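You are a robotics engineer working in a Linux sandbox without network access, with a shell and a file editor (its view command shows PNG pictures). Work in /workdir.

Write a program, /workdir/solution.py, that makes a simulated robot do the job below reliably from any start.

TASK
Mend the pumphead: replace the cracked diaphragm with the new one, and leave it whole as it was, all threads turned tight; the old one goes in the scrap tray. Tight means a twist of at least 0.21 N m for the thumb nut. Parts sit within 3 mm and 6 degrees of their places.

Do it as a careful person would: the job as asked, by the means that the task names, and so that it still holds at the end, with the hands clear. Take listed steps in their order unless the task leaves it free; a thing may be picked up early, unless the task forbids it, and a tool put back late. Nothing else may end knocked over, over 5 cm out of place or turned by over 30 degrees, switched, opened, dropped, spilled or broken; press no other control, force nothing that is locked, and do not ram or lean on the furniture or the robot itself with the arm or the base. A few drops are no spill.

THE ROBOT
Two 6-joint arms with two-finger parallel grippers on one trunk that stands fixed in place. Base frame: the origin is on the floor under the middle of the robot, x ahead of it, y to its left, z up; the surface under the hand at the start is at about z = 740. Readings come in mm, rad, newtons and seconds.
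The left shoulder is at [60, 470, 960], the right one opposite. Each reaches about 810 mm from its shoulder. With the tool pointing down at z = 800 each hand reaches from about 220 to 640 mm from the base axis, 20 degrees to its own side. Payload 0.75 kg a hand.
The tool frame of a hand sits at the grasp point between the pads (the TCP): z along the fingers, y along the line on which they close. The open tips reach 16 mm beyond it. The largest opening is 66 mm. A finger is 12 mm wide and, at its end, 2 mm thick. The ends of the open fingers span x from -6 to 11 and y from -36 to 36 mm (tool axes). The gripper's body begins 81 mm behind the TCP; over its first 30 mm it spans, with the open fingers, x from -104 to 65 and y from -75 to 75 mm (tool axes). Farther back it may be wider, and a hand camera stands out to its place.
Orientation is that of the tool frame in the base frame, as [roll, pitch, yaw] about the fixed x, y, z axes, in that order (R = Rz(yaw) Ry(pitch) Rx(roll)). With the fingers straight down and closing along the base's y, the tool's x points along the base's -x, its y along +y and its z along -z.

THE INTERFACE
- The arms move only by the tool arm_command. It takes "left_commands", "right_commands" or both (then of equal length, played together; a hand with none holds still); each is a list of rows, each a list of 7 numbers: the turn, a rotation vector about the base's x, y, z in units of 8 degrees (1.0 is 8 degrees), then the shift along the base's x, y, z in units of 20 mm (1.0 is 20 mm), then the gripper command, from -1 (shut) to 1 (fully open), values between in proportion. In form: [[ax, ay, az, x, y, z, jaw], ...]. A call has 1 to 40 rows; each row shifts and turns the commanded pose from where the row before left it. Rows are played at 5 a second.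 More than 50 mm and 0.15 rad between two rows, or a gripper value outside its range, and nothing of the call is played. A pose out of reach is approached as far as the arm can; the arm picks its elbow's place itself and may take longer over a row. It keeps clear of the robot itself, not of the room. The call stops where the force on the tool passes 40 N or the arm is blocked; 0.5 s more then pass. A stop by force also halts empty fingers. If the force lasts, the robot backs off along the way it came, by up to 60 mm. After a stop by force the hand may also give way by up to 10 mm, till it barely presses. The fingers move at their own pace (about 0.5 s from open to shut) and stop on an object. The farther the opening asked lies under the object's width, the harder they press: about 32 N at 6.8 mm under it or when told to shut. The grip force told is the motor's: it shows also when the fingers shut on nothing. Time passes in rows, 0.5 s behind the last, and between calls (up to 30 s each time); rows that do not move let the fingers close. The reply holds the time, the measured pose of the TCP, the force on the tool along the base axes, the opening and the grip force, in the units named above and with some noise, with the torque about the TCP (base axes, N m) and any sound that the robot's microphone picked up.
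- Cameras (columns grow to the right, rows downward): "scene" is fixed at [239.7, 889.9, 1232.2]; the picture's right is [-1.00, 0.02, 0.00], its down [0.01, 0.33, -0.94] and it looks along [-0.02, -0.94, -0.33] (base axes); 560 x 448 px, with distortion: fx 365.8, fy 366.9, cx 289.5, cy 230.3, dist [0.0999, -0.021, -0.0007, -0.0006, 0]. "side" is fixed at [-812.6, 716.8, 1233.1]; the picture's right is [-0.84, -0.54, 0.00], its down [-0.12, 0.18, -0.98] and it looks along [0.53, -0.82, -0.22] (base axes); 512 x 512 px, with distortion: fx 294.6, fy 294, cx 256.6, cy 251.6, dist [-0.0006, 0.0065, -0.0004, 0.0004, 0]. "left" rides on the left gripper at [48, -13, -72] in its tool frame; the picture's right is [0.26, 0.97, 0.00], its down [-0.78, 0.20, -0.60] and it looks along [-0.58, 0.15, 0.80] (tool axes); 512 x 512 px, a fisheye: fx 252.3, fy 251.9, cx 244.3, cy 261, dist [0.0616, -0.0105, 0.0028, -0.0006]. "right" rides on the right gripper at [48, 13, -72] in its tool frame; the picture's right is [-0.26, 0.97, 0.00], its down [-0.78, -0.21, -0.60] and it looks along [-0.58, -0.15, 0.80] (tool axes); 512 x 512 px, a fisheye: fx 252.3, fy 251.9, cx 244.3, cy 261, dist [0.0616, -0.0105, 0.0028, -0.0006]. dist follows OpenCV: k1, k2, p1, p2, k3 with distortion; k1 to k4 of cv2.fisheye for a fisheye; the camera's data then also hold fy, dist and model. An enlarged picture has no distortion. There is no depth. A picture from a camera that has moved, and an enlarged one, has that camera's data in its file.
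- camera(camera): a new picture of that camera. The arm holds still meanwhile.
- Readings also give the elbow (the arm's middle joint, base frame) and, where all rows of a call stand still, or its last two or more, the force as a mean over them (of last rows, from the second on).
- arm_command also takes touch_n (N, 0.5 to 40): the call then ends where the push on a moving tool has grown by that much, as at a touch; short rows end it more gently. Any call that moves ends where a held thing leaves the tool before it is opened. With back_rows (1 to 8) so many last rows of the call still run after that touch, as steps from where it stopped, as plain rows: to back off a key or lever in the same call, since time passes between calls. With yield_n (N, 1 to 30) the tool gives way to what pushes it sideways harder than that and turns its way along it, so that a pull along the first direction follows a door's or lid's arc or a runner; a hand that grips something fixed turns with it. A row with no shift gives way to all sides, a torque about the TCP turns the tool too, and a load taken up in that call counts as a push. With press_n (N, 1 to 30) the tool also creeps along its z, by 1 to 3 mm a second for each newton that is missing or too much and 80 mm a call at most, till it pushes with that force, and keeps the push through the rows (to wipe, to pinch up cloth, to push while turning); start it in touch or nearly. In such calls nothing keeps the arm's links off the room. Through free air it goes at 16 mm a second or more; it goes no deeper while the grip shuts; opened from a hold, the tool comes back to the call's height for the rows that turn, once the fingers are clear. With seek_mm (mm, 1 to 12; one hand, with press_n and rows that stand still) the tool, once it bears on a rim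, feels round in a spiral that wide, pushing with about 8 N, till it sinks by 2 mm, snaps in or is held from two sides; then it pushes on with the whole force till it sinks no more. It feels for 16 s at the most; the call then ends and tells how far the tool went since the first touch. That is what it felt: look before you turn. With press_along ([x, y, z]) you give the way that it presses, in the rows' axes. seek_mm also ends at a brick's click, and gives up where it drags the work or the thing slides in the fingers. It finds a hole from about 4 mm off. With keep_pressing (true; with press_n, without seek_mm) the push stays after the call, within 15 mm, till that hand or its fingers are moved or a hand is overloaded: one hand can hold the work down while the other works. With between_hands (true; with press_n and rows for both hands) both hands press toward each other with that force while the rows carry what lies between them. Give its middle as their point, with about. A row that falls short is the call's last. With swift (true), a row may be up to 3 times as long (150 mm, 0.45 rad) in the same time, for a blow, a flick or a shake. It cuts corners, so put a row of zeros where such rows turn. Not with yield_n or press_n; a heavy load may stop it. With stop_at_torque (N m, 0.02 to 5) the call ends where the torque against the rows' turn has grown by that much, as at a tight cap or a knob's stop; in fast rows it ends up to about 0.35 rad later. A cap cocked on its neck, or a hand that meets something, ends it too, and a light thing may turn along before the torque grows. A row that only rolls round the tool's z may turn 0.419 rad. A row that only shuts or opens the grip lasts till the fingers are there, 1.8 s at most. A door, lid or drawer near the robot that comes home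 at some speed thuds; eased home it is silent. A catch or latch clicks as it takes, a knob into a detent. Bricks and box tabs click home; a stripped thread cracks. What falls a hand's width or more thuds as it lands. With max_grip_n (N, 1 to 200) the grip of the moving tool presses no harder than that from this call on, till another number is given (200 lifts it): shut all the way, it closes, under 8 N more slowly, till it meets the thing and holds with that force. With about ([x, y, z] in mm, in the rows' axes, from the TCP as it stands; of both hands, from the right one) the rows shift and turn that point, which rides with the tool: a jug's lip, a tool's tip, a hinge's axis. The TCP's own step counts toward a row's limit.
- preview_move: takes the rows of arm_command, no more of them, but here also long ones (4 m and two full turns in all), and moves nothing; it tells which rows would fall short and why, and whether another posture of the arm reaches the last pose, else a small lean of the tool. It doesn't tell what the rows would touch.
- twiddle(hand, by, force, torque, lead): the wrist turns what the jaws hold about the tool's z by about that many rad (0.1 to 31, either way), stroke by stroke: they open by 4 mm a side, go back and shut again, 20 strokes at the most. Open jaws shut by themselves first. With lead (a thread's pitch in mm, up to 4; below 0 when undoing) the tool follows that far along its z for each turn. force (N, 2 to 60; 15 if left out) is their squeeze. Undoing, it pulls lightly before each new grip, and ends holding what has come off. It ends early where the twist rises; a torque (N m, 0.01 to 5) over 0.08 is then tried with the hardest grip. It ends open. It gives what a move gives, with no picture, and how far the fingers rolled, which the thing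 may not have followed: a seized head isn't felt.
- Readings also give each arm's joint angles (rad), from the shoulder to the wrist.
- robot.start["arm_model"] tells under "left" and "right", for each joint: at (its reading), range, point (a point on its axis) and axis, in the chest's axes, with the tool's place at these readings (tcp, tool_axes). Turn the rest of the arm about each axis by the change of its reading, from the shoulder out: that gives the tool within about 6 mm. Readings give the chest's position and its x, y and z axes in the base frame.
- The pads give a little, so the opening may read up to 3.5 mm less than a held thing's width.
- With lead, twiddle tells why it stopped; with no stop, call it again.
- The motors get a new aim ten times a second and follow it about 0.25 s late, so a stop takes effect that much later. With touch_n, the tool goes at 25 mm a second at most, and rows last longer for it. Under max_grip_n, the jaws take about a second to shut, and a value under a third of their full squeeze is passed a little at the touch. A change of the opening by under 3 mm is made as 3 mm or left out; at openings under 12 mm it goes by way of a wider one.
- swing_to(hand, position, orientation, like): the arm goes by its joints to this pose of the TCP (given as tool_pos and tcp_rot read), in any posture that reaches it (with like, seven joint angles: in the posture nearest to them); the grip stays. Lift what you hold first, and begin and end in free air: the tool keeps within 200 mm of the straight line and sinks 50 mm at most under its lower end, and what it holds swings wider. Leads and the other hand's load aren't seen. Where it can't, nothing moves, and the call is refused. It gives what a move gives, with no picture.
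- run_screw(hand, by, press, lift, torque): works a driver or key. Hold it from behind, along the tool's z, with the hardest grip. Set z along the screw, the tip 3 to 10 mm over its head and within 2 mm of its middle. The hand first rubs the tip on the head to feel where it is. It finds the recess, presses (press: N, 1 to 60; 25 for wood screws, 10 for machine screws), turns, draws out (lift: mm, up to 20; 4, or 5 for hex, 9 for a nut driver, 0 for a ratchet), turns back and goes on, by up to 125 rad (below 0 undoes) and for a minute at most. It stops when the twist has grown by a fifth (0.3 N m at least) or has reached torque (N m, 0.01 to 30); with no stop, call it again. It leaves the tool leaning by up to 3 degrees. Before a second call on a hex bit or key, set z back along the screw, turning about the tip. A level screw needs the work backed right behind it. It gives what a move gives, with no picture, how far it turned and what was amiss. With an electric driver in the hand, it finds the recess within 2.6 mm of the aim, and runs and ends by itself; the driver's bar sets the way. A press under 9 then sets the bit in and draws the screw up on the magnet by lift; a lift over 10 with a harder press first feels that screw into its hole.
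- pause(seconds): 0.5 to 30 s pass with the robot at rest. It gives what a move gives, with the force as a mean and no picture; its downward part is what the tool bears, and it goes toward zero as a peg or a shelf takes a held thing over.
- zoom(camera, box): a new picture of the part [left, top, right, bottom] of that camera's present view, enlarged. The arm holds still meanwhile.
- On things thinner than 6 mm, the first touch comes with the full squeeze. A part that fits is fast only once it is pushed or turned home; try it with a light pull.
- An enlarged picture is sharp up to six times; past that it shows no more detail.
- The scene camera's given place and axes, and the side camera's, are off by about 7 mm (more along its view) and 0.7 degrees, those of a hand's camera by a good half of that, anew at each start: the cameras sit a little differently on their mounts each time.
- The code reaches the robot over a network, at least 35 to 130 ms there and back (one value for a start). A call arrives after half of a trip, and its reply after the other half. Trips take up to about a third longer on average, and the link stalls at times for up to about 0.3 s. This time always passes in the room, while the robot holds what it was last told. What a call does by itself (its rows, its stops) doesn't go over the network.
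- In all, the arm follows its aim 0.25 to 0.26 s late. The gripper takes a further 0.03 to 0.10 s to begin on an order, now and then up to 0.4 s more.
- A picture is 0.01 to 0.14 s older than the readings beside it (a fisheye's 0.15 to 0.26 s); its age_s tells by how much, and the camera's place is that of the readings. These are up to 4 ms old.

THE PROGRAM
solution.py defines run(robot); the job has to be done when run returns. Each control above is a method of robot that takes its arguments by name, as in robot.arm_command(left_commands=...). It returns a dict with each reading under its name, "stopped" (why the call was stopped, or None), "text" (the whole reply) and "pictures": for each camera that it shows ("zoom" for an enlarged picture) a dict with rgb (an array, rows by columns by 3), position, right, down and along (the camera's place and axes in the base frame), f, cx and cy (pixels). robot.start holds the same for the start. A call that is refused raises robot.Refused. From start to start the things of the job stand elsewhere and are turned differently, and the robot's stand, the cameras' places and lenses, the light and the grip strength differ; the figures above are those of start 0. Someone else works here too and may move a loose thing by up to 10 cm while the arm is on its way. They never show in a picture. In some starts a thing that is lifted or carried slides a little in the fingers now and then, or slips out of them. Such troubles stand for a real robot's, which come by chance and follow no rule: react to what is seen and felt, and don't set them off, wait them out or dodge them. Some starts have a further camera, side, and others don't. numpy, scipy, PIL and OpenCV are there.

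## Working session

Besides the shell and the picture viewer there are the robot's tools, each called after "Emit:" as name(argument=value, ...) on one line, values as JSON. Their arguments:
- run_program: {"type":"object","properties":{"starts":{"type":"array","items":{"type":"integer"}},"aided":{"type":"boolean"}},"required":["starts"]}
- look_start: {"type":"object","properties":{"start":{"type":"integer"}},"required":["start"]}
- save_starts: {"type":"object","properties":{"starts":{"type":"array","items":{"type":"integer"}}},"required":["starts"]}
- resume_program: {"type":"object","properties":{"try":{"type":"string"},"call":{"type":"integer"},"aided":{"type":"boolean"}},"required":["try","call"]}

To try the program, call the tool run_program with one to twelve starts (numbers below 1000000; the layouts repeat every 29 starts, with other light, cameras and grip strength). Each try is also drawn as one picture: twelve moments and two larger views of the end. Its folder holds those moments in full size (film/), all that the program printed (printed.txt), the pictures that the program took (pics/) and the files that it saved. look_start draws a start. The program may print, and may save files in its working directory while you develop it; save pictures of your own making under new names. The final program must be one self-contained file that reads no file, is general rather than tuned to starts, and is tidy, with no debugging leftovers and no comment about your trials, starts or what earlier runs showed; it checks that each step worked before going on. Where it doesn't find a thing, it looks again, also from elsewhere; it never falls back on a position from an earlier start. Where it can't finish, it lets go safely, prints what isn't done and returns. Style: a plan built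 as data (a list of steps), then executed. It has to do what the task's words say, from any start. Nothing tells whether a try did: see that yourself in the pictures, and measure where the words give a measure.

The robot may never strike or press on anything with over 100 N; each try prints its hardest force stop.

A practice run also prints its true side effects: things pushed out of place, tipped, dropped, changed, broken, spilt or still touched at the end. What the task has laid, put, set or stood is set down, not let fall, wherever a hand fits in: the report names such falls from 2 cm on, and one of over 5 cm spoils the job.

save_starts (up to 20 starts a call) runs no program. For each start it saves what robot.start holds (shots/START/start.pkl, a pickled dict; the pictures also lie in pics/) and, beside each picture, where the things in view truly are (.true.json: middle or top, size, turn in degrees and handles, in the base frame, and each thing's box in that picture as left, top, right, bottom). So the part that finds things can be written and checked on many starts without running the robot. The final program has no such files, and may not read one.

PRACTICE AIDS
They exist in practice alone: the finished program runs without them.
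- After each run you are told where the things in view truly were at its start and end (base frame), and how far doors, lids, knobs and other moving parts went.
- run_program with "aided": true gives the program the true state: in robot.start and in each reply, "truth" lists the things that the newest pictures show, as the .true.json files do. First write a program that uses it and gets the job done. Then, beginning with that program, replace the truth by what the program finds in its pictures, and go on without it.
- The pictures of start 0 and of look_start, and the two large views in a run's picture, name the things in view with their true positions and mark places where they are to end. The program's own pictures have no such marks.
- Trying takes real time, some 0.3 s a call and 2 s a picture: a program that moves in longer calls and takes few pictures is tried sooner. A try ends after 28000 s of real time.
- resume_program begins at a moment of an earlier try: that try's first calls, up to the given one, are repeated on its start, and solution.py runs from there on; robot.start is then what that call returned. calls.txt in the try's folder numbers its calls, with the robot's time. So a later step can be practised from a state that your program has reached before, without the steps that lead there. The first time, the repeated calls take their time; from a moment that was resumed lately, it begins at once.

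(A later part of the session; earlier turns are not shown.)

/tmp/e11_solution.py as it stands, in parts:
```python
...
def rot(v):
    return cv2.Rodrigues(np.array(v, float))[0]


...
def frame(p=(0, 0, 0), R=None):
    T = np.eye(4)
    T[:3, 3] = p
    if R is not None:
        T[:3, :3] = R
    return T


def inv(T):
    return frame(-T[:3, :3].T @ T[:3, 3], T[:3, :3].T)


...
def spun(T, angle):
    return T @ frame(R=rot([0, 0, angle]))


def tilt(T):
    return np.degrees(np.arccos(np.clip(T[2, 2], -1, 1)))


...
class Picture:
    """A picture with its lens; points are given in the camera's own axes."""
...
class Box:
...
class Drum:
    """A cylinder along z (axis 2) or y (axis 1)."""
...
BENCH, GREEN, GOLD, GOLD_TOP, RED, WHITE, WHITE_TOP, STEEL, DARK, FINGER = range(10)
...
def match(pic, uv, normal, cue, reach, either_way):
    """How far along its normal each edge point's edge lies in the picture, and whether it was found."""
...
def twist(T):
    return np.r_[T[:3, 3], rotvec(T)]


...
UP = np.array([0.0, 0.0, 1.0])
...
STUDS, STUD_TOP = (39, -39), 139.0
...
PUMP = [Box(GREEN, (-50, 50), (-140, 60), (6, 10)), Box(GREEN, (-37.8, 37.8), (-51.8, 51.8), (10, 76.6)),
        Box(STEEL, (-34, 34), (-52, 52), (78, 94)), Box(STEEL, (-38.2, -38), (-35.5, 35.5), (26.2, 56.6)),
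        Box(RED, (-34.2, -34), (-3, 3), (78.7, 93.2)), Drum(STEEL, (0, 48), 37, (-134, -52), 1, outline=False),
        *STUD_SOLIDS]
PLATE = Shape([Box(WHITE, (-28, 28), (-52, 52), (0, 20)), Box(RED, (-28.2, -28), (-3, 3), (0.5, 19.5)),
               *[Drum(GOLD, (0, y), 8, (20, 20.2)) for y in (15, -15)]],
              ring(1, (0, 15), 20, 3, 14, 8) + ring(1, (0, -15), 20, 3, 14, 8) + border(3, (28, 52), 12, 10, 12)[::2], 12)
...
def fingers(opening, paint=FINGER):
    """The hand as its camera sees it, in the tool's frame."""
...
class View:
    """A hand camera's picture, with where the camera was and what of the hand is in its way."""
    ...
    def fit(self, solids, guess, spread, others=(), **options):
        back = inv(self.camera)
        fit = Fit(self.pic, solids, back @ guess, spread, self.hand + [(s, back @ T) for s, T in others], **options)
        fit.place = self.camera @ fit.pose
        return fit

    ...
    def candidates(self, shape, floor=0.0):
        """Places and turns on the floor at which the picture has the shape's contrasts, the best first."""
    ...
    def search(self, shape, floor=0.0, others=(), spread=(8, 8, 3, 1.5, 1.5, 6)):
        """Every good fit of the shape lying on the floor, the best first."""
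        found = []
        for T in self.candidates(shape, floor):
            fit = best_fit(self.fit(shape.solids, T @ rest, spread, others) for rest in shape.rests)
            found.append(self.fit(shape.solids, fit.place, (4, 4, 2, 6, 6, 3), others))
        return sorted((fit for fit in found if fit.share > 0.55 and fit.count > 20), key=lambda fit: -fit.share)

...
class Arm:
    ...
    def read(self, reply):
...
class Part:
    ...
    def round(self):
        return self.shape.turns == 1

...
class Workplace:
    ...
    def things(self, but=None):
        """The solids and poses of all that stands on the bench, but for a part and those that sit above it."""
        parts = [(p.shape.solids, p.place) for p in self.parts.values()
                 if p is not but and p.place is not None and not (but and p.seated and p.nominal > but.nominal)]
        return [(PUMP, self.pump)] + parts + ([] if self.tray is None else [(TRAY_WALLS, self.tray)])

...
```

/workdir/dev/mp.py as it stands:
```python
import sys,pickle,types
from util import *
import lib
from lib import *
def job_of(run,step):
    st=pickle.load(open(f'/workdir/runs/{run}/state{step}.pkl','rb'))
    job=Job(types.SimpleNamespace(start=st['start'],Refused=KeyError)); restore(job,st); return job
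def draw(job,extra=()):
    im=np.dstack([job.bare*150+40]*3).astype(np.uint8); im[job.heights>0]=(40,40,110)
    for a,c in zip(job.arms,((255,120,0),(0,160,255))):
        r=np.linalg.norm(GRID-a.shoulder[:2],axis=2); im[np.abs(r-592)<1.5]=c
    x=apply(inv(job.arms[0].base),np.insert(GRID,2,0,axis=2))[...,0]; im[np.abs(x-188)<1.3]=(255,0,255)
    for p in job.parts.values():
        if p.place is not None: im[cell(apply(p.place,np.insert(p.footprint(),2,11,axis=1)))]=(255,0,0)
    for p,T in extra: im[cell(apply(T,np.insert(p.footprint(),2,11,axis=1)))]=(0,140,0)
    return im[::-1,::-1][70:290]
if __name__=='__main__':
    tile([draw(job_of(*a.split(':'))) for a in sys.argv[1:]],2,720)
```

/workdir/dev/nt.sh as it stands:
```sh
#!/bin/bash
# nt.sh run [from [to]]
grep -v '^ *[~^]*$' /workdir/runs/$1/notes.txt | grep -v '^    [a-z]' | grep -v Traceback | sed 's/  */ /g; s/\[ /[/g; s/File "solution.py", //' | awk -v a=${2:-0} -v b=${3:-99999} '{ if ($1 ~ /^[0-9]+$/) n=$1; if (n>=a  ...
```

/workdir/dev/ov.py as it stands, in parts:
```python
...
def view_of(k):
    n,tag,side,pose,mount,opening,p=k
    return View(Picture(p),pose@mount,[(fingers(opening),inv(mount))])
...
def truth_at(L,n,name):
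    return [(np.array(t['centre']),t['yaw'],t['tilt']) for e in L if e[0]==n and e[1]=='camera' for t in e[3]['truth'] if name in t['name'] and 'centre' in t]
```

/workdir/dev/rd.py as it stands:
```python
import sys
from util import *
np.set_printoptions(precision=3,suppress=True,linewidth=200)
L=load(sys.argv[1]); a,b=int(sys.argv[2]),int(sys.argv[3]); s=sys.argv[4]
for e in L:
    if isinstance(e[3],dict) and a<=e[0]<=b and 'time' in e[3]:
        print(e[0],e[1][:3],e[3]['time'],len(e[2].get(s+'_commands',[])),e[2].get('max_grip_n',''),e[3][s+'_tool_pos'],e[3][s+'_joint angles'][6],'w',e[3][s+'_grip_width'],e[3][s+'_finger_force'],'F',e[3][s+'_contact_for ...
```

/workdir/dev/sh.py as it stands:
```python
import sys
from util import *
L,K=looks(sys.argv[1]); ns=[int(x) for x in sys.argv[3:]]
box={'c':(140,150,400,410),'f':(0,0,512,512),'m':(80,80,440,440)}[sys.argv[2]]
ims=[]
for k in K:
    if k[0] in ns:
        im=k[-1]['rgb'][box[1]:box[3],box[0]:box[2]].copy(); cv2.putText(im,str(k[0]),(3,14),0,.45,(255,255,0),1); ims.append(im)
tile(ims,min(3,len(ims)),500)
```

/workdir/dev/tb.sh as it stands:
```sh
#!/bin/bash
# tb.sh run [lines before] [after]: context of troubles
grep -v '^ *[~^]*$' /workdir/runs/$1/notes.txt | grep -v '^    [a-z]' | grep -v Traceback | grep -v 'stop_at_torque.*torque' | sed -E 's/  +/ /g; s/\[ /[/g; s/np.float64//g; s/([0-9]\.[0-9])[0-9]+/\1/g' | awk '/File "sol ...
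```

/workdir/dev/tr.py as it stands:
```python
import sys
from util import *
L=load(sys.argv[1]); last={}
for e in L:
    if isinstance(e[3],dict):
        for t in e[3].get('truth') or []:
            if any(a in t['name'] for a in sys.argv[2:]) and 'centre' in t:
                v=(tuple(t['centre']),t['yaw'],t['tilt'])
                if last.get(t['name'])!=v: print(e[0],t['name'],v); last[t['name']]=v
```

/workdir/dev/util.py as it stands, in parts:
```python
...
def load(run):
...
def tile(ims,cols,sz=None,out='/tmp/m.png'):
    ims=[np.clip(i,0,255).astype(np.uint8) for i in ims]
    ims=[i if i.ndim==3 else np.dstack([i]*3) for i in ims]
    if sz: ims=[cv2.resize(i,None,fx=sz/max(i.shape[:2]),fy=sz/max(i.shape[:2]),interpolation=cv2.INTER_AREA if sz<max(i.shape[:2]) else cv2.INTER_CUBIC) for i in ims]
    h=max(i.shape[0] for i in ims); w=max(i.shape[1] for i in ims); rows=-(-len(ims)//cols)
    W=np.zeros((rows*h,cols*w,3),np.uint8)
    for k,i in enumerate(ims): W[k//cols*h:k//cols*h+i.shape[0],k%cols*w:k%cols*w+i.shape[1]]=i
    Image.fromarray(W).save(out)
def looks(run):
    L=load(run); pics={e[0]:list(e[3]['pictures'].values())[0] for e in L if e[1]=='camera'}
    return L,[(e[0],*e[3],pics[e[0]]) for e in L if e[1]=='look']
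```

```bash
cd /workdir/dev; cat > t42.py <<'E'
import re,glob,sys
for f in sorted(glob.glob('/workdir/runs/0[12]*/notes.txt')):
    L=open(f).read().split('\n'); out=[]
    def tr(l):
        m=[x for x in re.findall(r'\[\s*(-?\d+)\s+(-?\d+)\s+(-?\d+)\] y(-?\d+) t(\d+)',l) if int(x[2])>140 ]
        return m and f'z{m[0][2]}t{m[0][4]}'
    for i,l in enumerate(L):
        if re.match(r'\d+ stand ',l):
            held=[x for x in L[:i] if ' held ' in x and 'true' in x][-2:]
            nxt=[x for x in L[i:i+4] if ' sight ' in x]
            out.append(f"{tr(held[0])}>{tr(held[1])}>{nxt and tr(nxt[0])}")
    if out: print(f.split('/')[3],' | '.join(out))
E
python3 t42.py
```

```text
020_start17 z153t1>z146t0>z145t0 | z158t1>z146t0>z145t0
022_start0 z158t16>z149t15>[] | z156t8>z146t0>z145t0
022_start3 z156t1>z147t0>z145t0
022_start8 z158t4>z149t5>z145t0 | z159t2>z146t0>z145t0
023_start1 z159t1>z146t0>z145t0 | z159t1>z146t0>z145t0
023_start3 z156t1>z146t0>z145t0 | z154t2>z151t1>z158t13 | z155t13>z149t13>[] | z153t9>z146t0>z145t0
023_start4 z157t2>z146t0>z145t0 | z153t10>z147t9>z159t22 | z158t16>z146t0>z145t0
023_start5 z158t1>z148t1>z159t0 | z164t1>z148t8>z145t0 | z154t3>z148t2>z146t0
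023_start6 z157t0>z146t0>z145t0 | z159t2>z147t0>z146t0
024_start10 z156t4>z146t0>z145t0 | z156t2>z146t0>z145t0
024_start11 z159t2>z146t0>z145t0 | z160t0>z146t0>z145t0
024_start12 z156t2>z146t0>z145t0 | z151t1>z146t0>z145t0
024_start15 z154t3>z146t0>z145t0 | z154t2>z147t6>[] | z158t6>z146t0>z145t0
024_start26 z163t1>z146t0>z145t0 | z154t2>z146t0>z145t0
024_start7 z152t6>z146t0>[] | z157t0>z147t5>[] | z158t7>z146t0>[] | z155t7>z147t6>[]
024_start9 z154t2>z147t0>[] | z156t3>z146t0>z145t0
```

```bash
cd /workdir/dev; cat ../runs/024_start20/printed.txt | cut -c1-120; grep "=== STEP [5-8]" ../runs/024_start20/notes.txt;  grep -E "valve plate" ../runs/024_start20/notes.txt | sed -E 's/  +/ /g; s/([0-9]\.[0-9]{2})[0-9]+/\1/g' | head -24 | cut -c1-150; python3 tr.py 024_start20 "valve plate" | tail -3; W=170 ./tb.sh 024_start10 5 0;  W=170 ./tb.sh 024_start12 6 3
```

```text
Trouble while trying to put back the valve plate: the valve plate is not where it was.
Trouble while trying to put back the valve plate: the valve plate is not in sight.
Trouble while trying to put back the valve plate: the valve plate is not in sight.
Trouble while trying to put back the valve plate: the valve plate is not in sight.
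GAVE UP put back valve plate
306 === STEP 5 lift off valve plate 643 25
345 === STEP 6 scrap cracked diaphragm 711 26
387 === STEP 7 put in new diaphragm 781 29
422 === STEP 8 put back valve plate 847 30
65 choose valve plate 0.98 ('left', np.float64(0.0), np.float64(-0.48))
65 choose valve plate 4.64 ('right', np.float64(7.00), np.float64(0.48))
65 spot valve plate right 2.47 [ 230. -290. 0. 0. 0. 0.]
306 === STEP 5 lift off valve plate 643 25
306 choose valve plate 4.64 ('right', np.float64(7.00), np.float64(0.48))
310 sight valve plate 0.78 142 [-0.28 0.12 94.11] 0.59 true [ 0 0 104] y-90 t0
313 sight valve plate 0.77 136 [-0.38 0.09 93.91] 0.47 true [ 0 0 104] y-90 t0
322 sight valve plate 0.76 116 [-0.5 -0.41 94.59] 0.24 true [ 0 0 104] y-90 t0
329 held valve plate 0.76 0.85 140 [ 0.01 0.14 -0.2 0.34 0.07 -0.07] at [ -0.21 0.31 150.27] 0.34 true [ 0 1 160] y-90 t0
329 spot valve plate right 2.44 [ 230. -280. 0. 0. 0. 0.]
332 held valve plate 0.93 0.93 154 at [ 228.6 -281.03 48.24] 0.09 true [ 228 -281 58] y-90 t0
336 held valve plate 0.92 0.93 153 at [ 227.56 -281.34 13.85] 0.53 true [ 227 -281 24] y-90 t1
339 held valve plate 0.93 0.93 153 at [ 230.67 -279.92 5.3 ] 0.1 true [ 230 -280 15] y-90 t1
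345 sight valve plate 0.89 165 [ 231.51 -278.72 -0.02] 0.36 true [ 231 -279 10] y-90 t0
422 === STEP 8 put back valve plate 847 30
422 choose valve plate 7.03 ('right', np.float64(0.0), np.float64(1.10))
428 sight valve plate 0.02 3 [ 231.23 -279.56 -0.55] 0.3 true [ 264 -218 10] y-91 t0
<run_path>.Trouble: the valve plate is not where it was
444 seen valve plate 0.76 142 [ 263.55 -216.33 0. ] 1.88
450 seen valve plate 0.67 137 [ 264.08 -217.49 -0.19] 0.81
453 seen valve plate 0.57 114 [ 267.31 -213.36 -6.74] 1.52
459 seen valve plate 0.8 151 [ 260.48 -209.21 -8.22] 2.22
472 seen valve plate 0.6 102 [ 265.24 -215.61 -0.21] 2.35
475 seen valve plate 0.69 128 [ 264.11 -216.91 2.1 ] 0.63
341 valve plate ((563.0, -259.0, 750.0), -90.0, 1)
342 valve plate ((563.0, -259.0, 750.0), -90.0, 0)
425 valve plate ((596.0, -198.0, 750.0), -91.0, 0)
335 seen scrap tray 0.9 161 [9.8 -235.8 -1.0] 1.1
338 again scrap tray 0.9 162 [9.9 -236.2 -0.9] 1.5
338 choose cracked diaphragm 23.5 ('right', (27.9), (-2.3))
342 sight cracked diaphragm 0.8 100 [-0.0 -0.2 80.5] 0.2 true [0 0 93] y-90 t0
345 sight cracked diaphragm 0.7 85 [-0.0 -0.1 81.2] 0.4 true [0 0 93] y-90 t0
TROUBLE scrap fetch pick require :  something keeps the hand from the cracked diaphra
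640 sight outer nut 0.7 64 [-1.2 39.8 130.8] 0.0 true [0 39 138] y-6 t0 [91 88 8] y-125 t0
656 tight [0.0 0.2 0.2 0.2 0.2 0.2 0.2 0.3 0.3 0.2 0.2 0.3 0.3 0.3] 39.4
660 sight outer nut 0.9 81 [-0.7 39.8 130.3] 0.1 true [0 39 138] y-13 t0 [91 88 8] y-125 t0
660 === STEP 11 screw on motor-side nut 1347 41
660 choose motor-side nut 6.4 ('left', (1.4e-06), (0.3))
664 sight motor-side nut 0.0 0 [90.2 88.4 -0.2] 1.0 true [0 39 138] y-13 t0 [29 107 8] y-117 t0
TROUBLE fetch pick sight require :  the motor-side nut is not where it was
673 check pump 0.8 334 [0.0 -4.9 -0.0 -1.9 0.1 -0.2]
676 seen motor-side nut 1.0 86 [29.4 107.0 -3.0] 0.4
679 again motor-side nut 0.9 77 [30.7 106.3 -4.8 ] 2.4
```

```bash
cd /workdir/dev; ./nt.sh 024_start20 428 462 | grep -v "^ line" | cut -c1-130; python3 sh.py 024_start20 f 428 444 447 450 459 462
```

```text
428 sight valve plate 0.02 3 [231.23 -279.56 -0.55] 0.3 true [264 -218 10] y-91 t0
<run_path>.Trouble: the valve plate is not where it was
437 check pump 0.91 344 [0.22 0.19 1.34 0.45 -0.04 -0.18]
444 seen valve plate 0.76 142 [263.55 -216.33 0. ] 1.88
450 seen valve plate 0.67 137 [264.08 -217.49 -0.19] 0.81
453 seen valve plate 0.57 114 [267.31 -213.36 -6.74] 1.52
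459 seen valve plate 0.8 151 [260.48 -209.21 -8.22] 2.22
```

View /tmp/m.png

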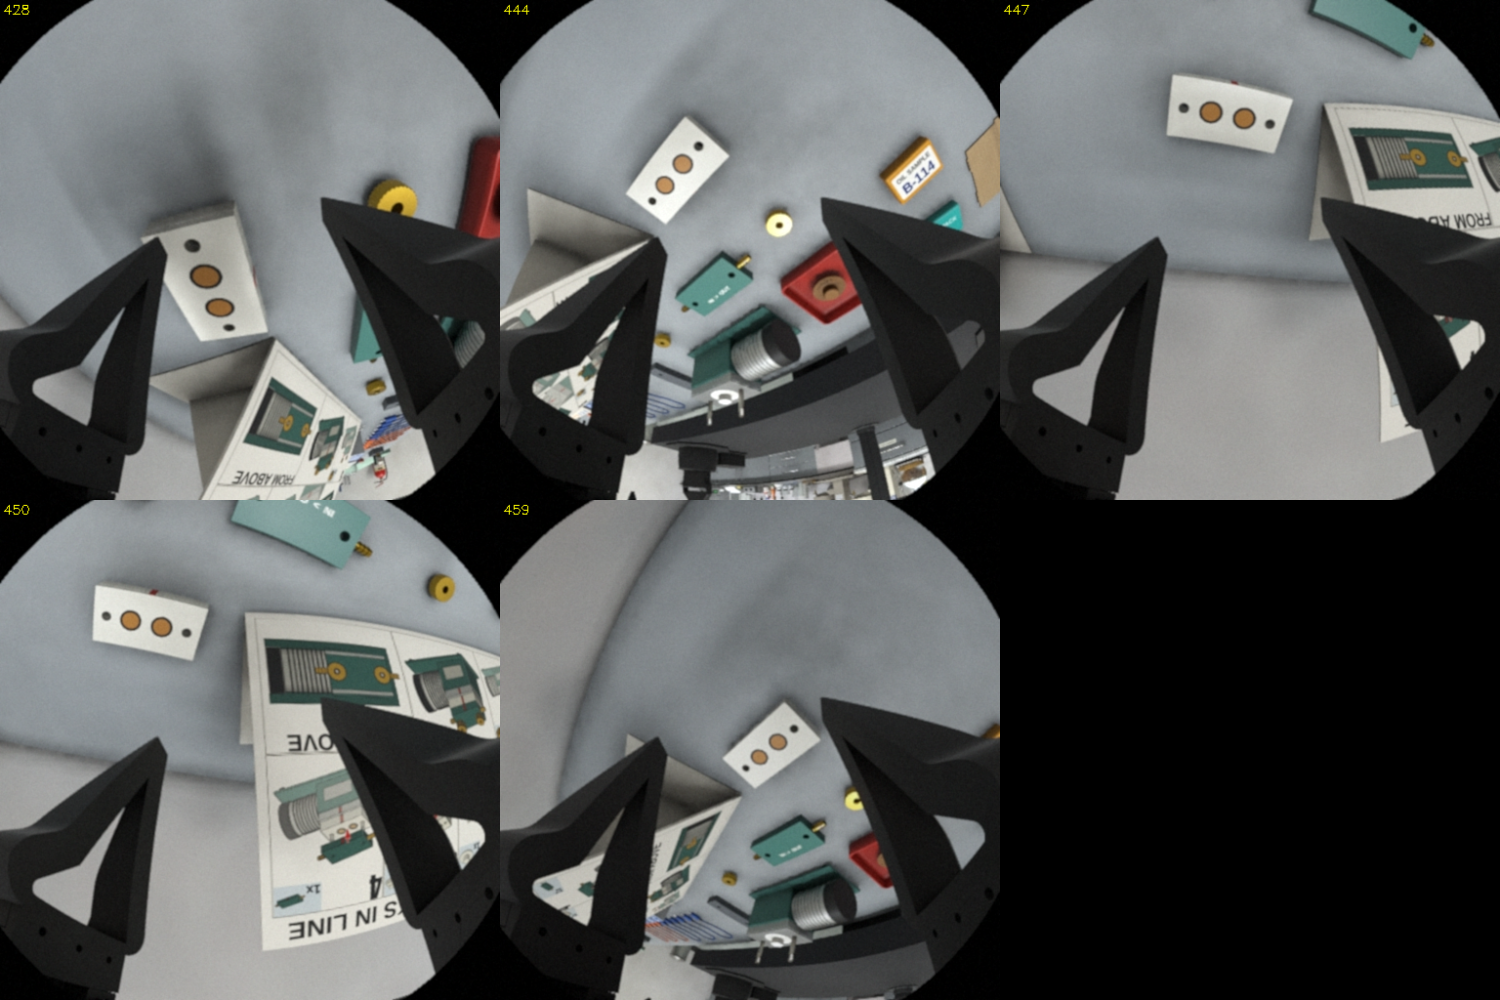

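```bash
cd /workdir/dev; cat ov.py | head -30; cat > t43.py <<'E'
from mp import *
np.set_printoptions(precision=1,suppress=True,linewidth=200)
def views(run,ns):
    L,K=looks(run)
    for n,who,side,pose,mount,opening,p in K:
        if n in ns: yield n,View(Picture(p),pose@mount,[(fingers(opening),inv(mount))])
if __name__=='__main__':
  job=job_of('024_start20',8); part=job.parts['valve plate']; ims=[]
  for n,v in views('024_start20',(441,444,447,450,453,459)):
    c=v.candidates(PLATE); print(n,[twist(T)[[0,1,5]]*[1,1,57] for T in c])
    im=cv2.resize(v.pic.rgb,None,fx=3,fy=3)
    for T in c[:1]:
        for a in (np.pi,0):
            f=v.fit(PLATE.solids,spun(T,a),(8,8,3,1.5,1.5,6),job.things(part)); f=v.fit(PLATE.solids,f.place,(4,4,2,6,6,3),job.things(part)); print('  ',round(f.share,2),f.count,twist(f.place)*D)
        for s,g in zip(f.seen,f.good): cv2.circle(im,tuple((s*3+1).astype(int)),2,(0,255,0) if g else (255,0,0),-1)
        m=(f.seen.mean(0)*3).astype(int).clip(250,1286); ims.append(im[m[1]-250:m[1]+250,m[0]-250:m[0]+250])
  tile(ims,3,400)
E
python3 t43.py
```

```text
from util import *
from lib import *
def view_of(k):
    n,tag,side,pose,mount,opening,p=k
    return View(Picture(p),pose@mount,[(fingers(opening),inv(mount))])
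def overlay(view,fit,txt='',S=3,half=85):
    if not hasattr(fit,'points'): return view.pic.rgb
    uv=view.pic.project(apply(fit.pose,fit.points)); c=np.clip(((uv.max(0)+uv.min(0))/2).astype(int),half,512-half)
    im=cv2.resize(view.pic.rgb[c[1]-half:c[1]+half,c[0]-half:c[0]+half],None,fx=S,fy=S,interpolation=cv2.INTER_CUBIC).clip(0,255).astype(np.uint8)
    for p,g in zip(uv,fit.good): cv2.circle(im,tuple(np.rint((p-c+half+.5)*S-.5).astype(int)),2,(0,255,0) if g else (255,0,0),-1)
    cv2.putText(im,txt,(3,16),0,.55,(255,255,0),1); return im
def truth_at(L,n,name):
    return [(np.array(t['centre']),t['yaw'],t['tilt']) for e in L if e[0]==n and e[1]=='camera' for t in e[3]['truth'] if name in t['name'] and 'centre' in t]
441 [array([ 264.1, -218.8,    0. ])]
   0.52 93 [ 265.3 -216.4   -2.2    1.6   -2.   179.3]
   0.52 96 [ 265.3 -216.4   -1.9    0.1   -0.1   -1.2]
444 [array([ 263.9, -216.4,    0. ]), array([ 268.9, -186.4,  164.1])]
   0.76 142 [ 263.6 -216.3   -0.     1.1    2.7  178.9]
   0.76 142 [ 263.5 -216.3    0.    -1.7    0.8   -1.1]
447 [array([ 265.7, -217.3,    0. ])]
   0.7 158 [ 268.1 -216.3   -0.4  -14.9  -13.   178.6]
   0.53 106 [ 264.3 -217.3    0.5   -0.4   -0.6   -1.2]
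450 [array([ 263.5, -217. ,    0. ])]
   0.63 117 [ 264.2 -217.7   -0.7    2.5    1.5  178.4]
   0.67 137 [ 264.1 -217.5   -0.2   -0.1   -0.8   -1.1]
453 [array([ 263.1, -219.1,    0. ])]
   0.56 100 [ 267.4 -213.3   -6.9   -1.6    2.   178.1]
   0.57 114 [ 267.3 -213.4   -6.7   -1.3   -0.8   -1.8]
459 [array([ 264.6, -217.1,    0. ])]
   0.8 147 [ 260.6 -209.4   -7.8    2.7    3.3  179.5]
   0.8 151 [ 260.5 -209.2   -8.2   -1.8    1.3   -0.6]
```

View /tmp/m.png

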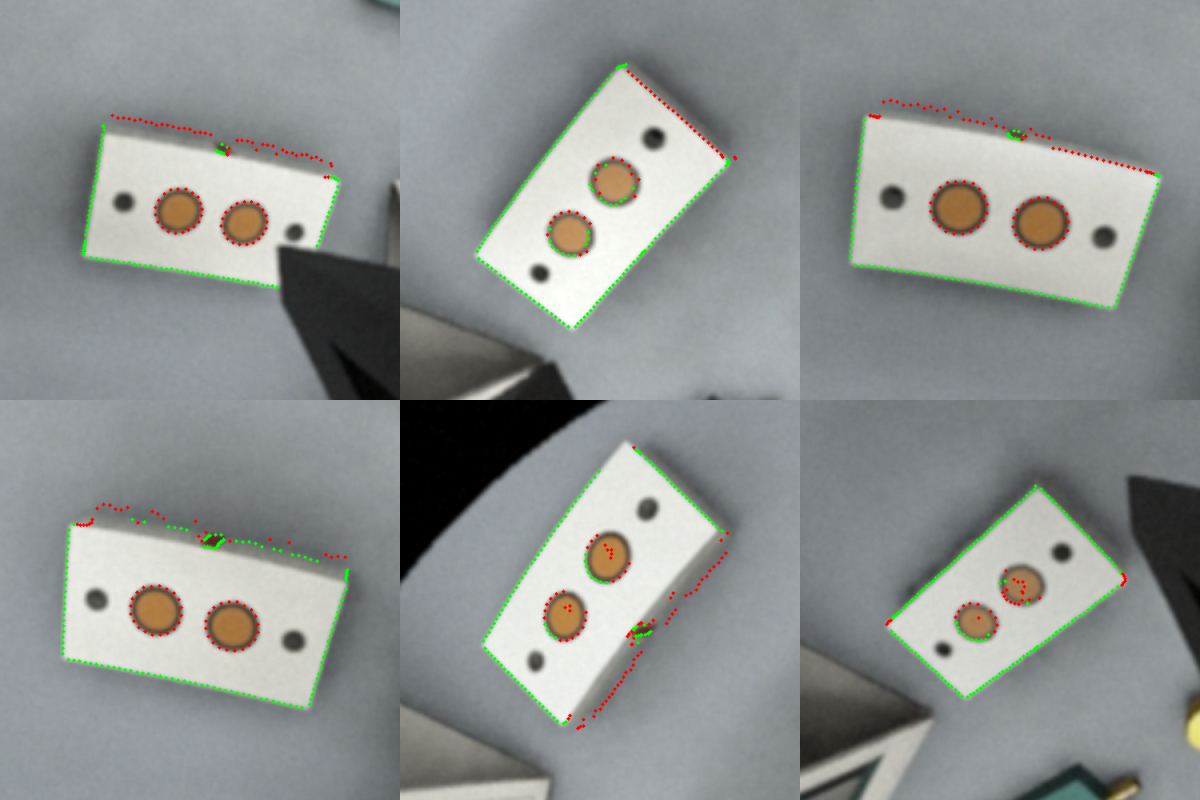

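```bash
cd /workdir/dev; cat > t44.py <<'E'
from ov import *
import re,sys,pickle,os
from multiprocessing import Pool
def cases(run,name):
    L,K=looks(run); K={k[0]:k for k in K}; out=[]
    o=np.r_[[t for t in L[0][3]['truth'] if t['name']=='head cover'][0]['centre'][:2],740]
    for l in open(f'/workdir/runs/{run}/notes.txt'):
        m=re.match(rf'(\d+) (sight|held|seen) {name}',l)
        if m:
            n=int(m[1]); t=truth_at(L,n,name)
            if t and t[0][2]<3: out.append((run,n,m[2],K[n],t[0][0]-o,t[0][1]))
    for n,k in K.items():
        t=truth_at(L,n,name)
        if k[1].startswith(('look_over','scrap')) and t and t[0][0][2]<760 and np.linalg.norm((k[3][:3,3]-t[0][0]+o)[:2])<200: out.append((run,n,'far',k,t[0][0]-o,t[0][1]))
    return out
top=Box(WHITE_TOP,(-28,28),(-52,52),(19.9,20)); red=PLATE.solids[1]
holes=lambda r:[Drum(DARK,(0,y),r,(20,20.1)) for y in STUDS]
rings=lambda r:[Drum(DARK,(0,y),r,(20,20.2)) for y in (15,-15)]
body=lambda p:Box(p,(-28,28),(-52,52),(0,19.9))
V={'A':PLATE.solids,'B':[body(WHITE),top,red]+holes(4.5)+rings(9.3),'C':[body(STEEL),top,red]+holes(4.5)+rings(9.3),'D':[body(WHITE),top,red]+holes(4.5)+rings(9.8),'E':[PLATE.solids[0],red]+holes(4.5)+rings(9.3)}
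def work(run):
    res=[]; rng=np.random.default_rng(1)
    for run,n,kind,k,c,yaw in cases(run,'valve plate'):
        v=view_of(k); T=frame(c-UP*10,rot(UP*np.radians(yaw+90))); g=frame(rng.normal(size=3)*1.5)@T
        for name,s in V.items():
            f=v.fit(s,g,(5,5,4,2,2,3),[(PUMP,np.eye(4))],reaches=(14,10,6,4,2.5,2),either_way=kind=='held')
            res.append((name,kind+('P' if c[2]>90 else 'B'),f.share,f.count,*(f.place-T)[:3,3],tilt(f.place)))
    return res
if __name__=='__main__':
    runs=[r.split('/')[-1] for r in glob.glob('/workdir/runs/02[234]*')]
    R=sum(Pool(4).map(work,runs),[])
    for kind in sorted({r[1] for r in R}):
        for name in V:
            a=np.array([r[2:] for r in R if r[:2]==(name,kind)])
            print(kind,name,len(a),'share',np.percentile(a[:,0],[5,50]).round(2),'n',np.median(a[:,1]),'mean',a[:,2:].mean(0).round(2),'sd',a[:,2:5].std(0).round(2))
E
nproc; OMP_NUM_THREADS=1 python3 t44.py
```

```text
2
farB A 62 share [0.45 0.59] n 96.0 mean [-0.63  0.46 -0.98  0.72] sd [2.28 2.58 2.56]
farB B 62 share [0.71 0.85] n 427.0 mean [0.04 0.02 0.37 0.75] sd [0.58 0.93 0.96]
farB C 62 share [0.88 0.97] n 412.5 mean [ 0.06 -0.02  0.58  0.45] sd [0.57 0.78 0.89]
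farB D 62 share [0.71 0.86] n 438.0 mean [0.03 0.01 0.41 0.74] sd [0.57 0.93 0.94]
farB E 62 share [0.5  0.66] n 135.5 mean [-0.82  0.04 -0.36  0.7 ] sd [1.75 1.82 1.59]
heldB A 66 share [0.75 0.94] n 145.0 mean [-0.15 -0.06  0.36  0.33] sd [0.62 1.26 0.58]
heldB B 66 share [0.72 0.84] n 340.0 mean [-0.13 -0.19  0.37  0.42] sd [0.74 1.38 0.67]
heldB C 66 share [0.74 0.84] n 336.0 mean [-0.12 -0.24  0.4   0.44] sd [0.74 1.45 0.68]
heldB D 66 share [0.77 0.85] n 345.5 mean [-0.13 -0.17  0.4   0.38] sd [0.75 1.36 0.64]
heldB E 66 share [0.64 0.69] n 128.5 mean [-0.1  -0.02  0.28  0.36] sd [0.58 1.24 0.59]
heldP A 102 share [0.64 0.89] n 137.0 mean [-0.17 -0.14  0.25  0.55] sd [0.41 0.68 0.44]
heldP B 102 share [0.7  0.81] n 329.0 mean [-0.2  -0.46  0.44  0.61] sd [0.4  0.87 0.57]
heldP C 102 share [0.7  0.82] n 326.5 mean [-0.2  -0.48  0.45  0.63] sd [0.4  0.88 0.58]
heldP D 102 share [0.72 0.83] n 332.5 mean [-0.2  -0.41  0.44  0.6 ] sd [0.41 0.87 0.56]
heldP E 102 share [0.58 0.65] n 118.5 mean [-0.22 -0.25  0.32  0.63] sd [0.38 0.85 0.57]
seenB A 22 share [0.56 0.69] n 132.5 mean [ 0.16  2.28 -1.6   0.86] sd [1.97 2.43 3.53]
seenB B 22 share [0.85 0.9 ] n 439.5 mean [-0.1   0.33  0.9   0.8 ] sd [0.44 0.64 0.97]
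seenB C 22 share [0.91 0.97] n 439.0 mean [-0.01  0.29  1.04  0.53] sd [0.39 0.64 0.97]
seenB D 22 share [0.86 0.91] n 454.0 mean [-0.1   0.31  0.93  0.79] sd [0.43 0.63 0.96]
seenB E 22 share [0.56 0.75] n 159.0 mean [-0.14  0.81  0.09  0.75] sd [0.65 0.93 0.98]
sightB A 48 share [0.87 1.  ] n 170.0 mean [-0.11 -0.12  0.32  0.39] sd [0.63 1.28 0.54]
sightB B 48 share [0.84 0.9 ] n 406.0 mean [-0.15 -0.26  0.41  0.45] sd [0.63 1.38 0.57]
sightB C 48 share [0.88 0.9 ] n 406.0 mean [-0.17 -0.28  0.44  0.43] sd [0.64 1.42 0.61]
sightB D 48 share [0.87 0.92] n 425.0 mean [-0.15 -0.26  0.42  0.46] sd [0.63 1.38 0.57]
sightB E 48 share [0.71 0.77] n 154.0 mean [-0.09 -0.04  0.28  0.4 ] sd [0.62 1.22 0.56]
sightP A 72 share [0.56 0.74] n 118.0 mean [-0.29  0.17  0.39  0.62] sd [0.4  0.82 0.57]
sightP B 72 share [0.55 0.66] n 266.0 mean [-0.53  0.06  0.93  1.18] sd [0.49 1.02 1.  ]
sightP C 72 share [0.55 0.66] n 258.5 mean [-0.6  -0.02  1.12  1.09] sd [0.5  1.12 0.92]
sightP D 72 share [0.59 0.71] n 287.0 mean [-0.43  0.04  0.67  1.14] sd [0.51 0.98 1.05]
sightP E 72 share [0.47 0.56] n 98.0 mean [-0.67  0.22  1.26  1.07] sd [0.44 1.   0.73]
```

```bash
cd /workdir/dev; cat > sl.py <<'E'
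import sys
from util import *
for r in sorted(sum([glob.glob('/workdir/runs/'+a) for a in sys.argv[1:]],[])):
    f=open(r+'/log.pkl','rb'); L=[]
    while True:
        try: e=pickle.load(f)
        except Exception: break
        if isinstance(e[3],dict): L.append(e)
    steps=[(int(l.split()[0]),l.split()[3]) for l in open(r+'/notes.txt') if '=== STEP' in l]
    for i,e in enumerate(L):
        if 'left the tool' in (e[3].get('stopped') or ''):
            s='left' if 'left_commands' in e[2] or e[2].get('hand')=='left' else 'right'
            k=int([b for a,b in steps if a<e[0]][-1]); line=[l for l in open(r+'/notes.txt') if f'=== STEP {k} ' in l][0]
            name=[w for w in('nut','cover','plate','cracked','new') if w in line][0]
            t0=[x[3]['time'] for x in L[:i] if x[2].get(s+'_commands',[[0]*7])[0][6]>-0.9 and s+'_commands' in x[2]][-1]
            after=[[(t['centre'],t['tilt']) for t in x[3]['truth'] if name in t['name'] and 'centre' in t] for x in L[i+1:i+25] if x[1]=='camera' and x[3].get('truth')]
            print(r[14:],e[0],k,name,'at',np.rint(e[3][s+'_tool_pos']).astype(int),'held',round(e[3]['time']-t0),'->',[a for a in after if a][-1:])
E
python3 sl.py '02[0-4]*'
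```

```text
022_start0 664 9 nut at [479 -38 912] held 36 -> [[([480.0, -41.0, 885.0], 0), ([372.0, -119.0, 748.0], 0)]]
022_start3 560 9 nut at [310 -28 773] held 4 -> [[([315.0, -22.0, 748.0], 0), ([323.0, 58.0, 748.0], 0)]]
022_start3 676 9 nut at [437 112 900] held 6 -> [[([458.0, 111.0, 878.0], 0), ([323.0, 58.0, 748.0], 0)]]
022_start3 705 9 nut at [462 116 892] held 5 -> []
022_start5 229 2 nut at [433 -38 907] held 14 -> [[([432.0, -41.0, 884.0], 0), ([325.0, -128.0, 748.0], 0)]]
023_start2 337 5 plate at [338 175 932] held 18 -> [[([337.0, 113.0, 750.0], 0)]]
023_start6 865 11 nut at [384 -68 903] held 4 -> [[([382.0, 9.0, 878.0], 0), ([382.0, -69.0, 878.0], 0)]]
024_start15 281 4 cover at [ 352 -122  932] held 14 -> []
024_start15 594 10 nut at [434 -43 909] held 18 -> [[([432.0, -41.0, 884.0], 0), ([556.0, -227.0, 748.0], 0)]]
024_start26 634 10 nut at [430   5 915] held 15 -> [[([432.0, 9.0, 884.0], 0), ([324.0, -268.0, 748.0], 0)]]
024_start9 282 3 nut at [443  21 913] held 5 -> [[([432.0, 9.0, 886.0], 0), ([326.0, -276.0, 748.0], 0)]]
024_start9 313 3 nut at [416  -1 911] held 5 -> [[([433.0, 9.0, 886.0], 0), ([326.0, -276.0, 748.0], 0)]]
024_start9 777 10 nut at [433  11 920] held 18 -> [[([433.0, 9.0, 885.0], 0), ([326.0, -276.0, 748.0], 0)]]
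024_start9 818 10 nut at [434  15 914] held 17 -> [[([433.0, 9.0, 884.0], 0), ([326.0, -276.0, 748.0], 0)]]
```

```bash
cd /workdir/dev; for r in ../runs/02[234]*; do echo "$r: $(grep -c . $r/printed.txt)"; grep Trouble $r/printed.txt | sed 's/Trouble while trying to//; s/stopped in row.*hand)://' | cut -c1-90; done;  W=150 ./nt.sh 024_start15 275 340 | grep -v "^ line"|head -20; python3 tr.py 024_start15 "head cover" | sed -n 1,14p
```

```text
../runs/022_start0: 2
 screw on the inlet nut:  the held thing left the tool; the commanded pose is now the meas
../runs/022_start1: 4
 lift off the valve plate: there is no room for the valve plate.
 lift off the valve plate: there is no room for the valve plate.
 lift off the valve plate: there is no room for the valve plate.
../runs/022_start3: 5
 scrap the cracked diaphragm: the cracked diaphragm is not where it was.
 screw on the inlet nut:  the held thing left the tool; the commanded pose is now the meas
 screw on the inlet nut:  the held thing left the tool; the commanded pose is now the meas
 screw on the inlet nut:  the held thing left the tool; the commanded pose is now the meas
../runs/022_start4: 4
 scrap the cracked diaphragm: there is no room for the cracked diaphragm.
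 scrap the cracked diaphragm: there is no room for the cracked diaphragm.
 scrap the cracked diaphragm: there is no room for the cracked diaphragm.
../runs/022_start5: 5
 unscrew the inlet nut:  the held thing left the tool; the commanded pose is now the measu
 screw on the inlet nut:  the force on the tool passed its limit at 40 N (the readings are
 screw on the inlet nut:  the force on the tool passed its limit at 48 N (the readings are
 screw on the inlet nut:  the force on the tool passed its limit at 40 N (the readings are
../runs/022_start8: 1
../runs/023_start1: 2
 lift off the head cover: there is no room for the head cover.
../runs/023_start2: 5
 lift off the valve plate:  the held thing left the tool; the commanded pose is now the me
 put back the valve plate: no hand can get at the valve plate.
 put back the valve plate: no hand can get at the valve plate.
 put back the valve plate: no hand can get at the valve plate.
../runs/023_start3: 3
 screw on the motor-side nut:  the force on the tool passed its limit at 40 N (the reading
 screw on the motor-side nut: the fingers missed the motor-side nut.
../runs/023_start4: 2
 screw on the motor-side nut: the motor-side nut is not where it was.
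../runs/023_start5: 1
../runs/023_start6: 5
 unscrew the outer nut: the outer nut slipped out of the fingers.
 screw on the outer nut: the fingers missed the outer nut.
 screw on the outer nut: the fingers missed the outer nut.
 screw on the motor-side nut:  the held thing left the tool; the commanded pose is now the
../runs/024_start10: 2
 scrap the cracked diaphragm: something keeps the hand from the cracked diaphragm.
../runs/024_start11: 1
../runs/024_start12: 2
 screw on the motor-side nut: the motor-side nut is not where it was.
../runs/024_start15: 3
 lift off the head cover:  the held thing left the tool; the commanded pose is now the mea
 screw on the outer nut:  the held thing left the tool; the commanded pose is now the meas
../runs/024_start20: 5
 put back the valve plate: the valve plate is not where it was.
 put back the valve plate: the valve plate is not in sight.
 put back the valve plate: the valve plate is not in sight.
 put back the valve plate: the valve plate is not in sight.
../runs/024_start26: 2
 screw on the outer nut:  the held thing left the tool; the commanded pose is now the meas
../runs/024_start7: 5
 screw on the outer nut: the outer nut sits badly in the fingers.
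 screw on the outer nut: the outer nut sits badly in the fingers.
 screw on the outer nut: the outer nut sits badly in the fingers.
 screw on the outer nut: the outer nut could not be handed over.
../runs/024_start9: 7
 unscrew the outer nut:  the held thing left the tool; the commanded pose is now the measu
 unscrew the outer nut:  the held thing left the tool; the commanded pose is now the measu
 unscrew the outer nut: the outer nut is not where it was.
 screw on the outer nut:  the force on the tool passed its limit at 40 N (the readings are
 screw on the outer nut:  the held thing left the tool; the commanded pose is now the meas
 screw on the outer nut:  the held thing left the tool; the commanded pose is now the meas
275 sight head cover 0.91 113 [-0.51 -1.17 114.67] 0.16 true [0 -1 122] y-90 t0
280 held head cover 0.24 0.93 122 [0.01 -0.31 -8.55 -0.02 0.03 -0.04] at [-0.75 -1.55 139.12] 0.19 true [0 -1 147] y-90 t0
280 spot head cover right 3.56 [-120. -60. 0. 0. 0. 0.]
281 >> arm_command {} stopped in row 7 (right hand): the held thing left the tool; the commanded pose is now the measured one []
<run_path>.Trouble: stopped in row 7 (right hand): the held thing left the tool; the commanded pose is now the measured one
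290 check pump 0.75 363 [0.35 0.35 -0.04 0.27 0.07 0.05]
293 seen head cover 0.93 163 [-112.12 -23.98 -1.11] 3.32
296 again head cover 0.98 192 [-111.71 -24.1 -1.6 ] 1.47
296 === STEP 5 lift off valve plate 620 27
296 choose valve plate 1.44 ('right', np.float64(0.0), np.float64(0.7178778777342425))
300 sight valve plate 0.73 119 [-0.17 -0.39 94.41] 0.17 true [0 0 104] y-90 t0
303 sight valve plate 0.64 107 [-0.08 -0.51 94.11] 0.18 true [0 0 104] y-90 t0
311 sight valve plate 0.73 106 [-0.36 -0.44 94.52] 0.22 true [0 0 104] y-90 t0
318 held valve plate 0.88 0.89 132 [-0.06 -0.04 0. 0.05 0.04 0.15] at [-0.48 -0.12 151.9 ] 0.5 true [0 0 104] y-90 t0
318 spot valve plate right 2.55 [150. -260. 0. 0. 0. 0.]
321 held valve plate 0.95 0.94 139 at [149.16 -259.71 46.72] 0.42 true [0 0 104] y-90 t0
325 held valve plate 0.95 0.95 141 at [149.62 -259. 14.74] 0.07 true [0 0 104] y-90 t0
328 held valve plate 0.92 0.92 137 at [150.48 -258.57 5.13] 0.11 true [0 0 104] y-90 t0
329 down 1.5 [151.12 -258.57 0.64] [-2.0, 0.3, 1.7]
333 sight valve plate 0.97 165 [150.84 -258.43 0.8 ] 0.34 true [0 0 104] y-90 t0
0 head cover ((432.0, -80.0, 862.0), -90.0, 0)
273 head cover ((432.0, -81.0, 862.0), -90.0, 0)
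276 head cover ((432.0, -81.0, 866.0), -90.0, 0)
277 head cover ((432.0, -81.0, 876.0), -90.0, 0)
278 head cover ((432.0, -81.0, 887.0), -90.0, 0)
515 head cover ((320.0, -104.0, 748.0), -115.0, 180)
516 head cover ((320.0, -103.0, 760.0), -115.0, 180)
517 head cover ((321.0, -103.0, 769.0), -115.0, 180)
518 head cover ((320.0, -103.0, 769.0), -115.0, 180)
520 head cover ((431.0, -82.0, 902.0), -90.0, 179)
521 head cover ((431.0, -82.0, 903.0), -90.0, 179)
523 head cover ((432.0, -81.0, 901.0), -90.0, 180)
524 head cover ((432.0, -81.0, 898.0), -90.0, 180)
527 head cover ((432.0, -82.0, 892.0), -90.0, 180)
```

```bash
cd /workdir/dev; python3 rd.py 024_start15 272 282 right | cut -c1-130; python3 rd.py 023_start2 328 338 left | cut -c1-130; W=150 ./nt.sh 023_start2 328 337 | grep -v "^ line"; grep -h " held " ../runs/02[234]*/notes.txt /dev/null -H | python3 -c "
import sys,re
for l in sys.stdin:
    m=re.search(r'runs/(\S+)/notes.txt:(\d+) held (.*?) [\d.]+ ([\d.]+) \d+ \[(.*?)\] at \[(.*?)\]',l)
    if m:
        v=[float(x) for x in m[5].split()]
        if max(abs(v[1]),abs(v[2]))>2.5: print(m[1],m[2],m[3],m[4],[round(x,1) for x in v[1:4]],[round(float(x)) for x in m[6].split()])
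"
```

```text
272 arm 468.4 3  [433.1, -79.5, 872.9] -0.719 w 66.0 0.1 F [6.1, 5.8, 0.1] [-0.16, 0.06, 0.03]
273 arm 469.8 3 200 [432.5, -80.1, 873.4] -0.716 w 55.4 32.9 F [-1.6, -3.6, -0.7] [0.11, -0.16, 0.01]
274 pau 470.9 0  [432.4, -80.1, 873.4] -0.716 w 55.4 33.2 F [-2.9, -1.9, 1.4] [0.05, -0.15, -0.02]
276 arm 473.3 8  [432.5, -79.6, 885.4] -0.717 w 55.4 33.0 F [3.8, 4.5, -2.2] [-0.04, 0.12, 0.01]
277 arm 475.5 8  [432.3, -79.7, 895.7] -0.716 w 55.4 33.2 F [4.7, 4.4, -2.2] [0.04, 0.04, 0.02]
278 arm 477.6 8  [432.2, -80.3, 906.6] -0.716 w 55.4 32.9 F [5.5, 6.1, -0.7] [0.0, 0.15, -0.03]
279 pau 478.7 0  [432.2, -80.1, 906.4] -0.716 w 55.4 32.6 F [5.7, 6.6, -2.0] [-0.04, 0.13, 0.01]
281 arm 482.4 17  [352.4, -121.7, 931.7] -0.649 w 0.0 26.0 F [-2.3, -3.2, -1.9] [0.06, -0.13, 0.02]
282 arm 484.0 3 200 [352.5, -121.5, 931.8] -0.649 w 66.0 0.0 F [-2.2, -2.8, -1.6] [0.07, -0.09, 0.0]
328 pau 532.8 0  [385.8, 19.8, 855.0] -0.661 w 55.8 32.9 F [4.3, -6.0, 0.5] [0.3, 0.18, -0.01]
330 arm 535.1 8  [385.6, 19.7, 867.0] -0.661 w 55.8 32.4 F [1.1, -0.3, -2.3] [-0.07, -0.08, -0.03]
331 arm 537.3 8  [385.9, 19.2, 879.1] -0.661 w 55.8 32.7 F [-0.9, 0.5, -3.6] [-0.04, -0.14, 0.05]
332 arm 539.4 8  [385.9, 19.5, 892.0] -0.661 w 55.8 32.7 F [1.1, -2.1, -1.5] [0.03, -0.05, 0.01]
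333 arm 541.6 8  [386.0, 19.1, 904.4] -0.661 w 55.8 33.2 F [5.5, -6.4, -1.3] [0.07, 0.02, -0.02]
334 arm 543.4 6  [386.1, 19.2, 911.5] -0.661 w 55.8 33.4 F [0.1, -0.2, -3.5] [-0.12, -0.1, 0.0]
335 pau 544.4 0  [386.1, 19.3, 911.7] -0.661 w 55.8 32.5 F [0.4, -0.3, -2.5] [-0.11, -0.13, 0.02]
337 arm 547.9 25  [338.4, 175.4, 931.8] -1.754 w 0.0 25.9 F [0.4, -1.1, 0.4] [0.05, -0.04, -0.05]
338 arm 549.4 3 200 [338.3, 175.3, 931.9] -1.756 w 66.0 0.0 F [-0.4, 0.9, 0.0] [0.03, -0.03, -0.01]
329 sight valve plate 0.78 113 [0.6 0.56 93.94] 0.27 true [1 0 104] y-90 t0
336 held valve plate 0.94 0.95 138 [-0.02 -0.03 -0.05 -0.1 -0.02 0.02] at [0.66 0.13 150.65] 0.34 true [1 -1 161] y-90 t0
336 spot valve plate left 5.01 [-80. 260. 0. 0. 0. -90.01]
337 >> arm_command {} stopped in row 10 (left hand): the held thing left the tool; the commanded pose is now the measured one ['heard: thud']
<run_path>.Trouble: stopped in row 10 (left hand): the held thing left the tool; the commanded pose is now the measured one
022_start3 525 head cover 0.93 [0.4, -5.2, -0.2] [0, 1, 152]
022_start5 544 head cover 0.89 [1.2, 3.3, -0.1] [133, -117, 21]
022_start5 547 head cover 0.89 [-0.2, -7.3, 0.5] [-1, -1, 152]
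023_start3 435 valve plate 0.91 [-0.0, -6.2, 0.2] [-1, 1, 151]
023_start4 764 motor-side nut 0.87 [2.7, 0.5, -14.0] [0, -40, 139]
023_start5 292 head cover 0.91 [-0.1, -6.4, -0.4] [-122, -92, 42]
023_start6 550 head cover 0.95 [-0.3, -6.9, 0.0] [-3, -1, 150]
024_start12 326 valve plate 0.95 [-0.1, -5.0, -0.4] [-78, 259, 43]
024_start12 508 head cover 0.95 [0.2, -6.1, -0.4] [-3, 2, 152]
024_start15 280 head cover 0.93 [-0.3, -8.6, -0.0] [-1, -2, 139]
```

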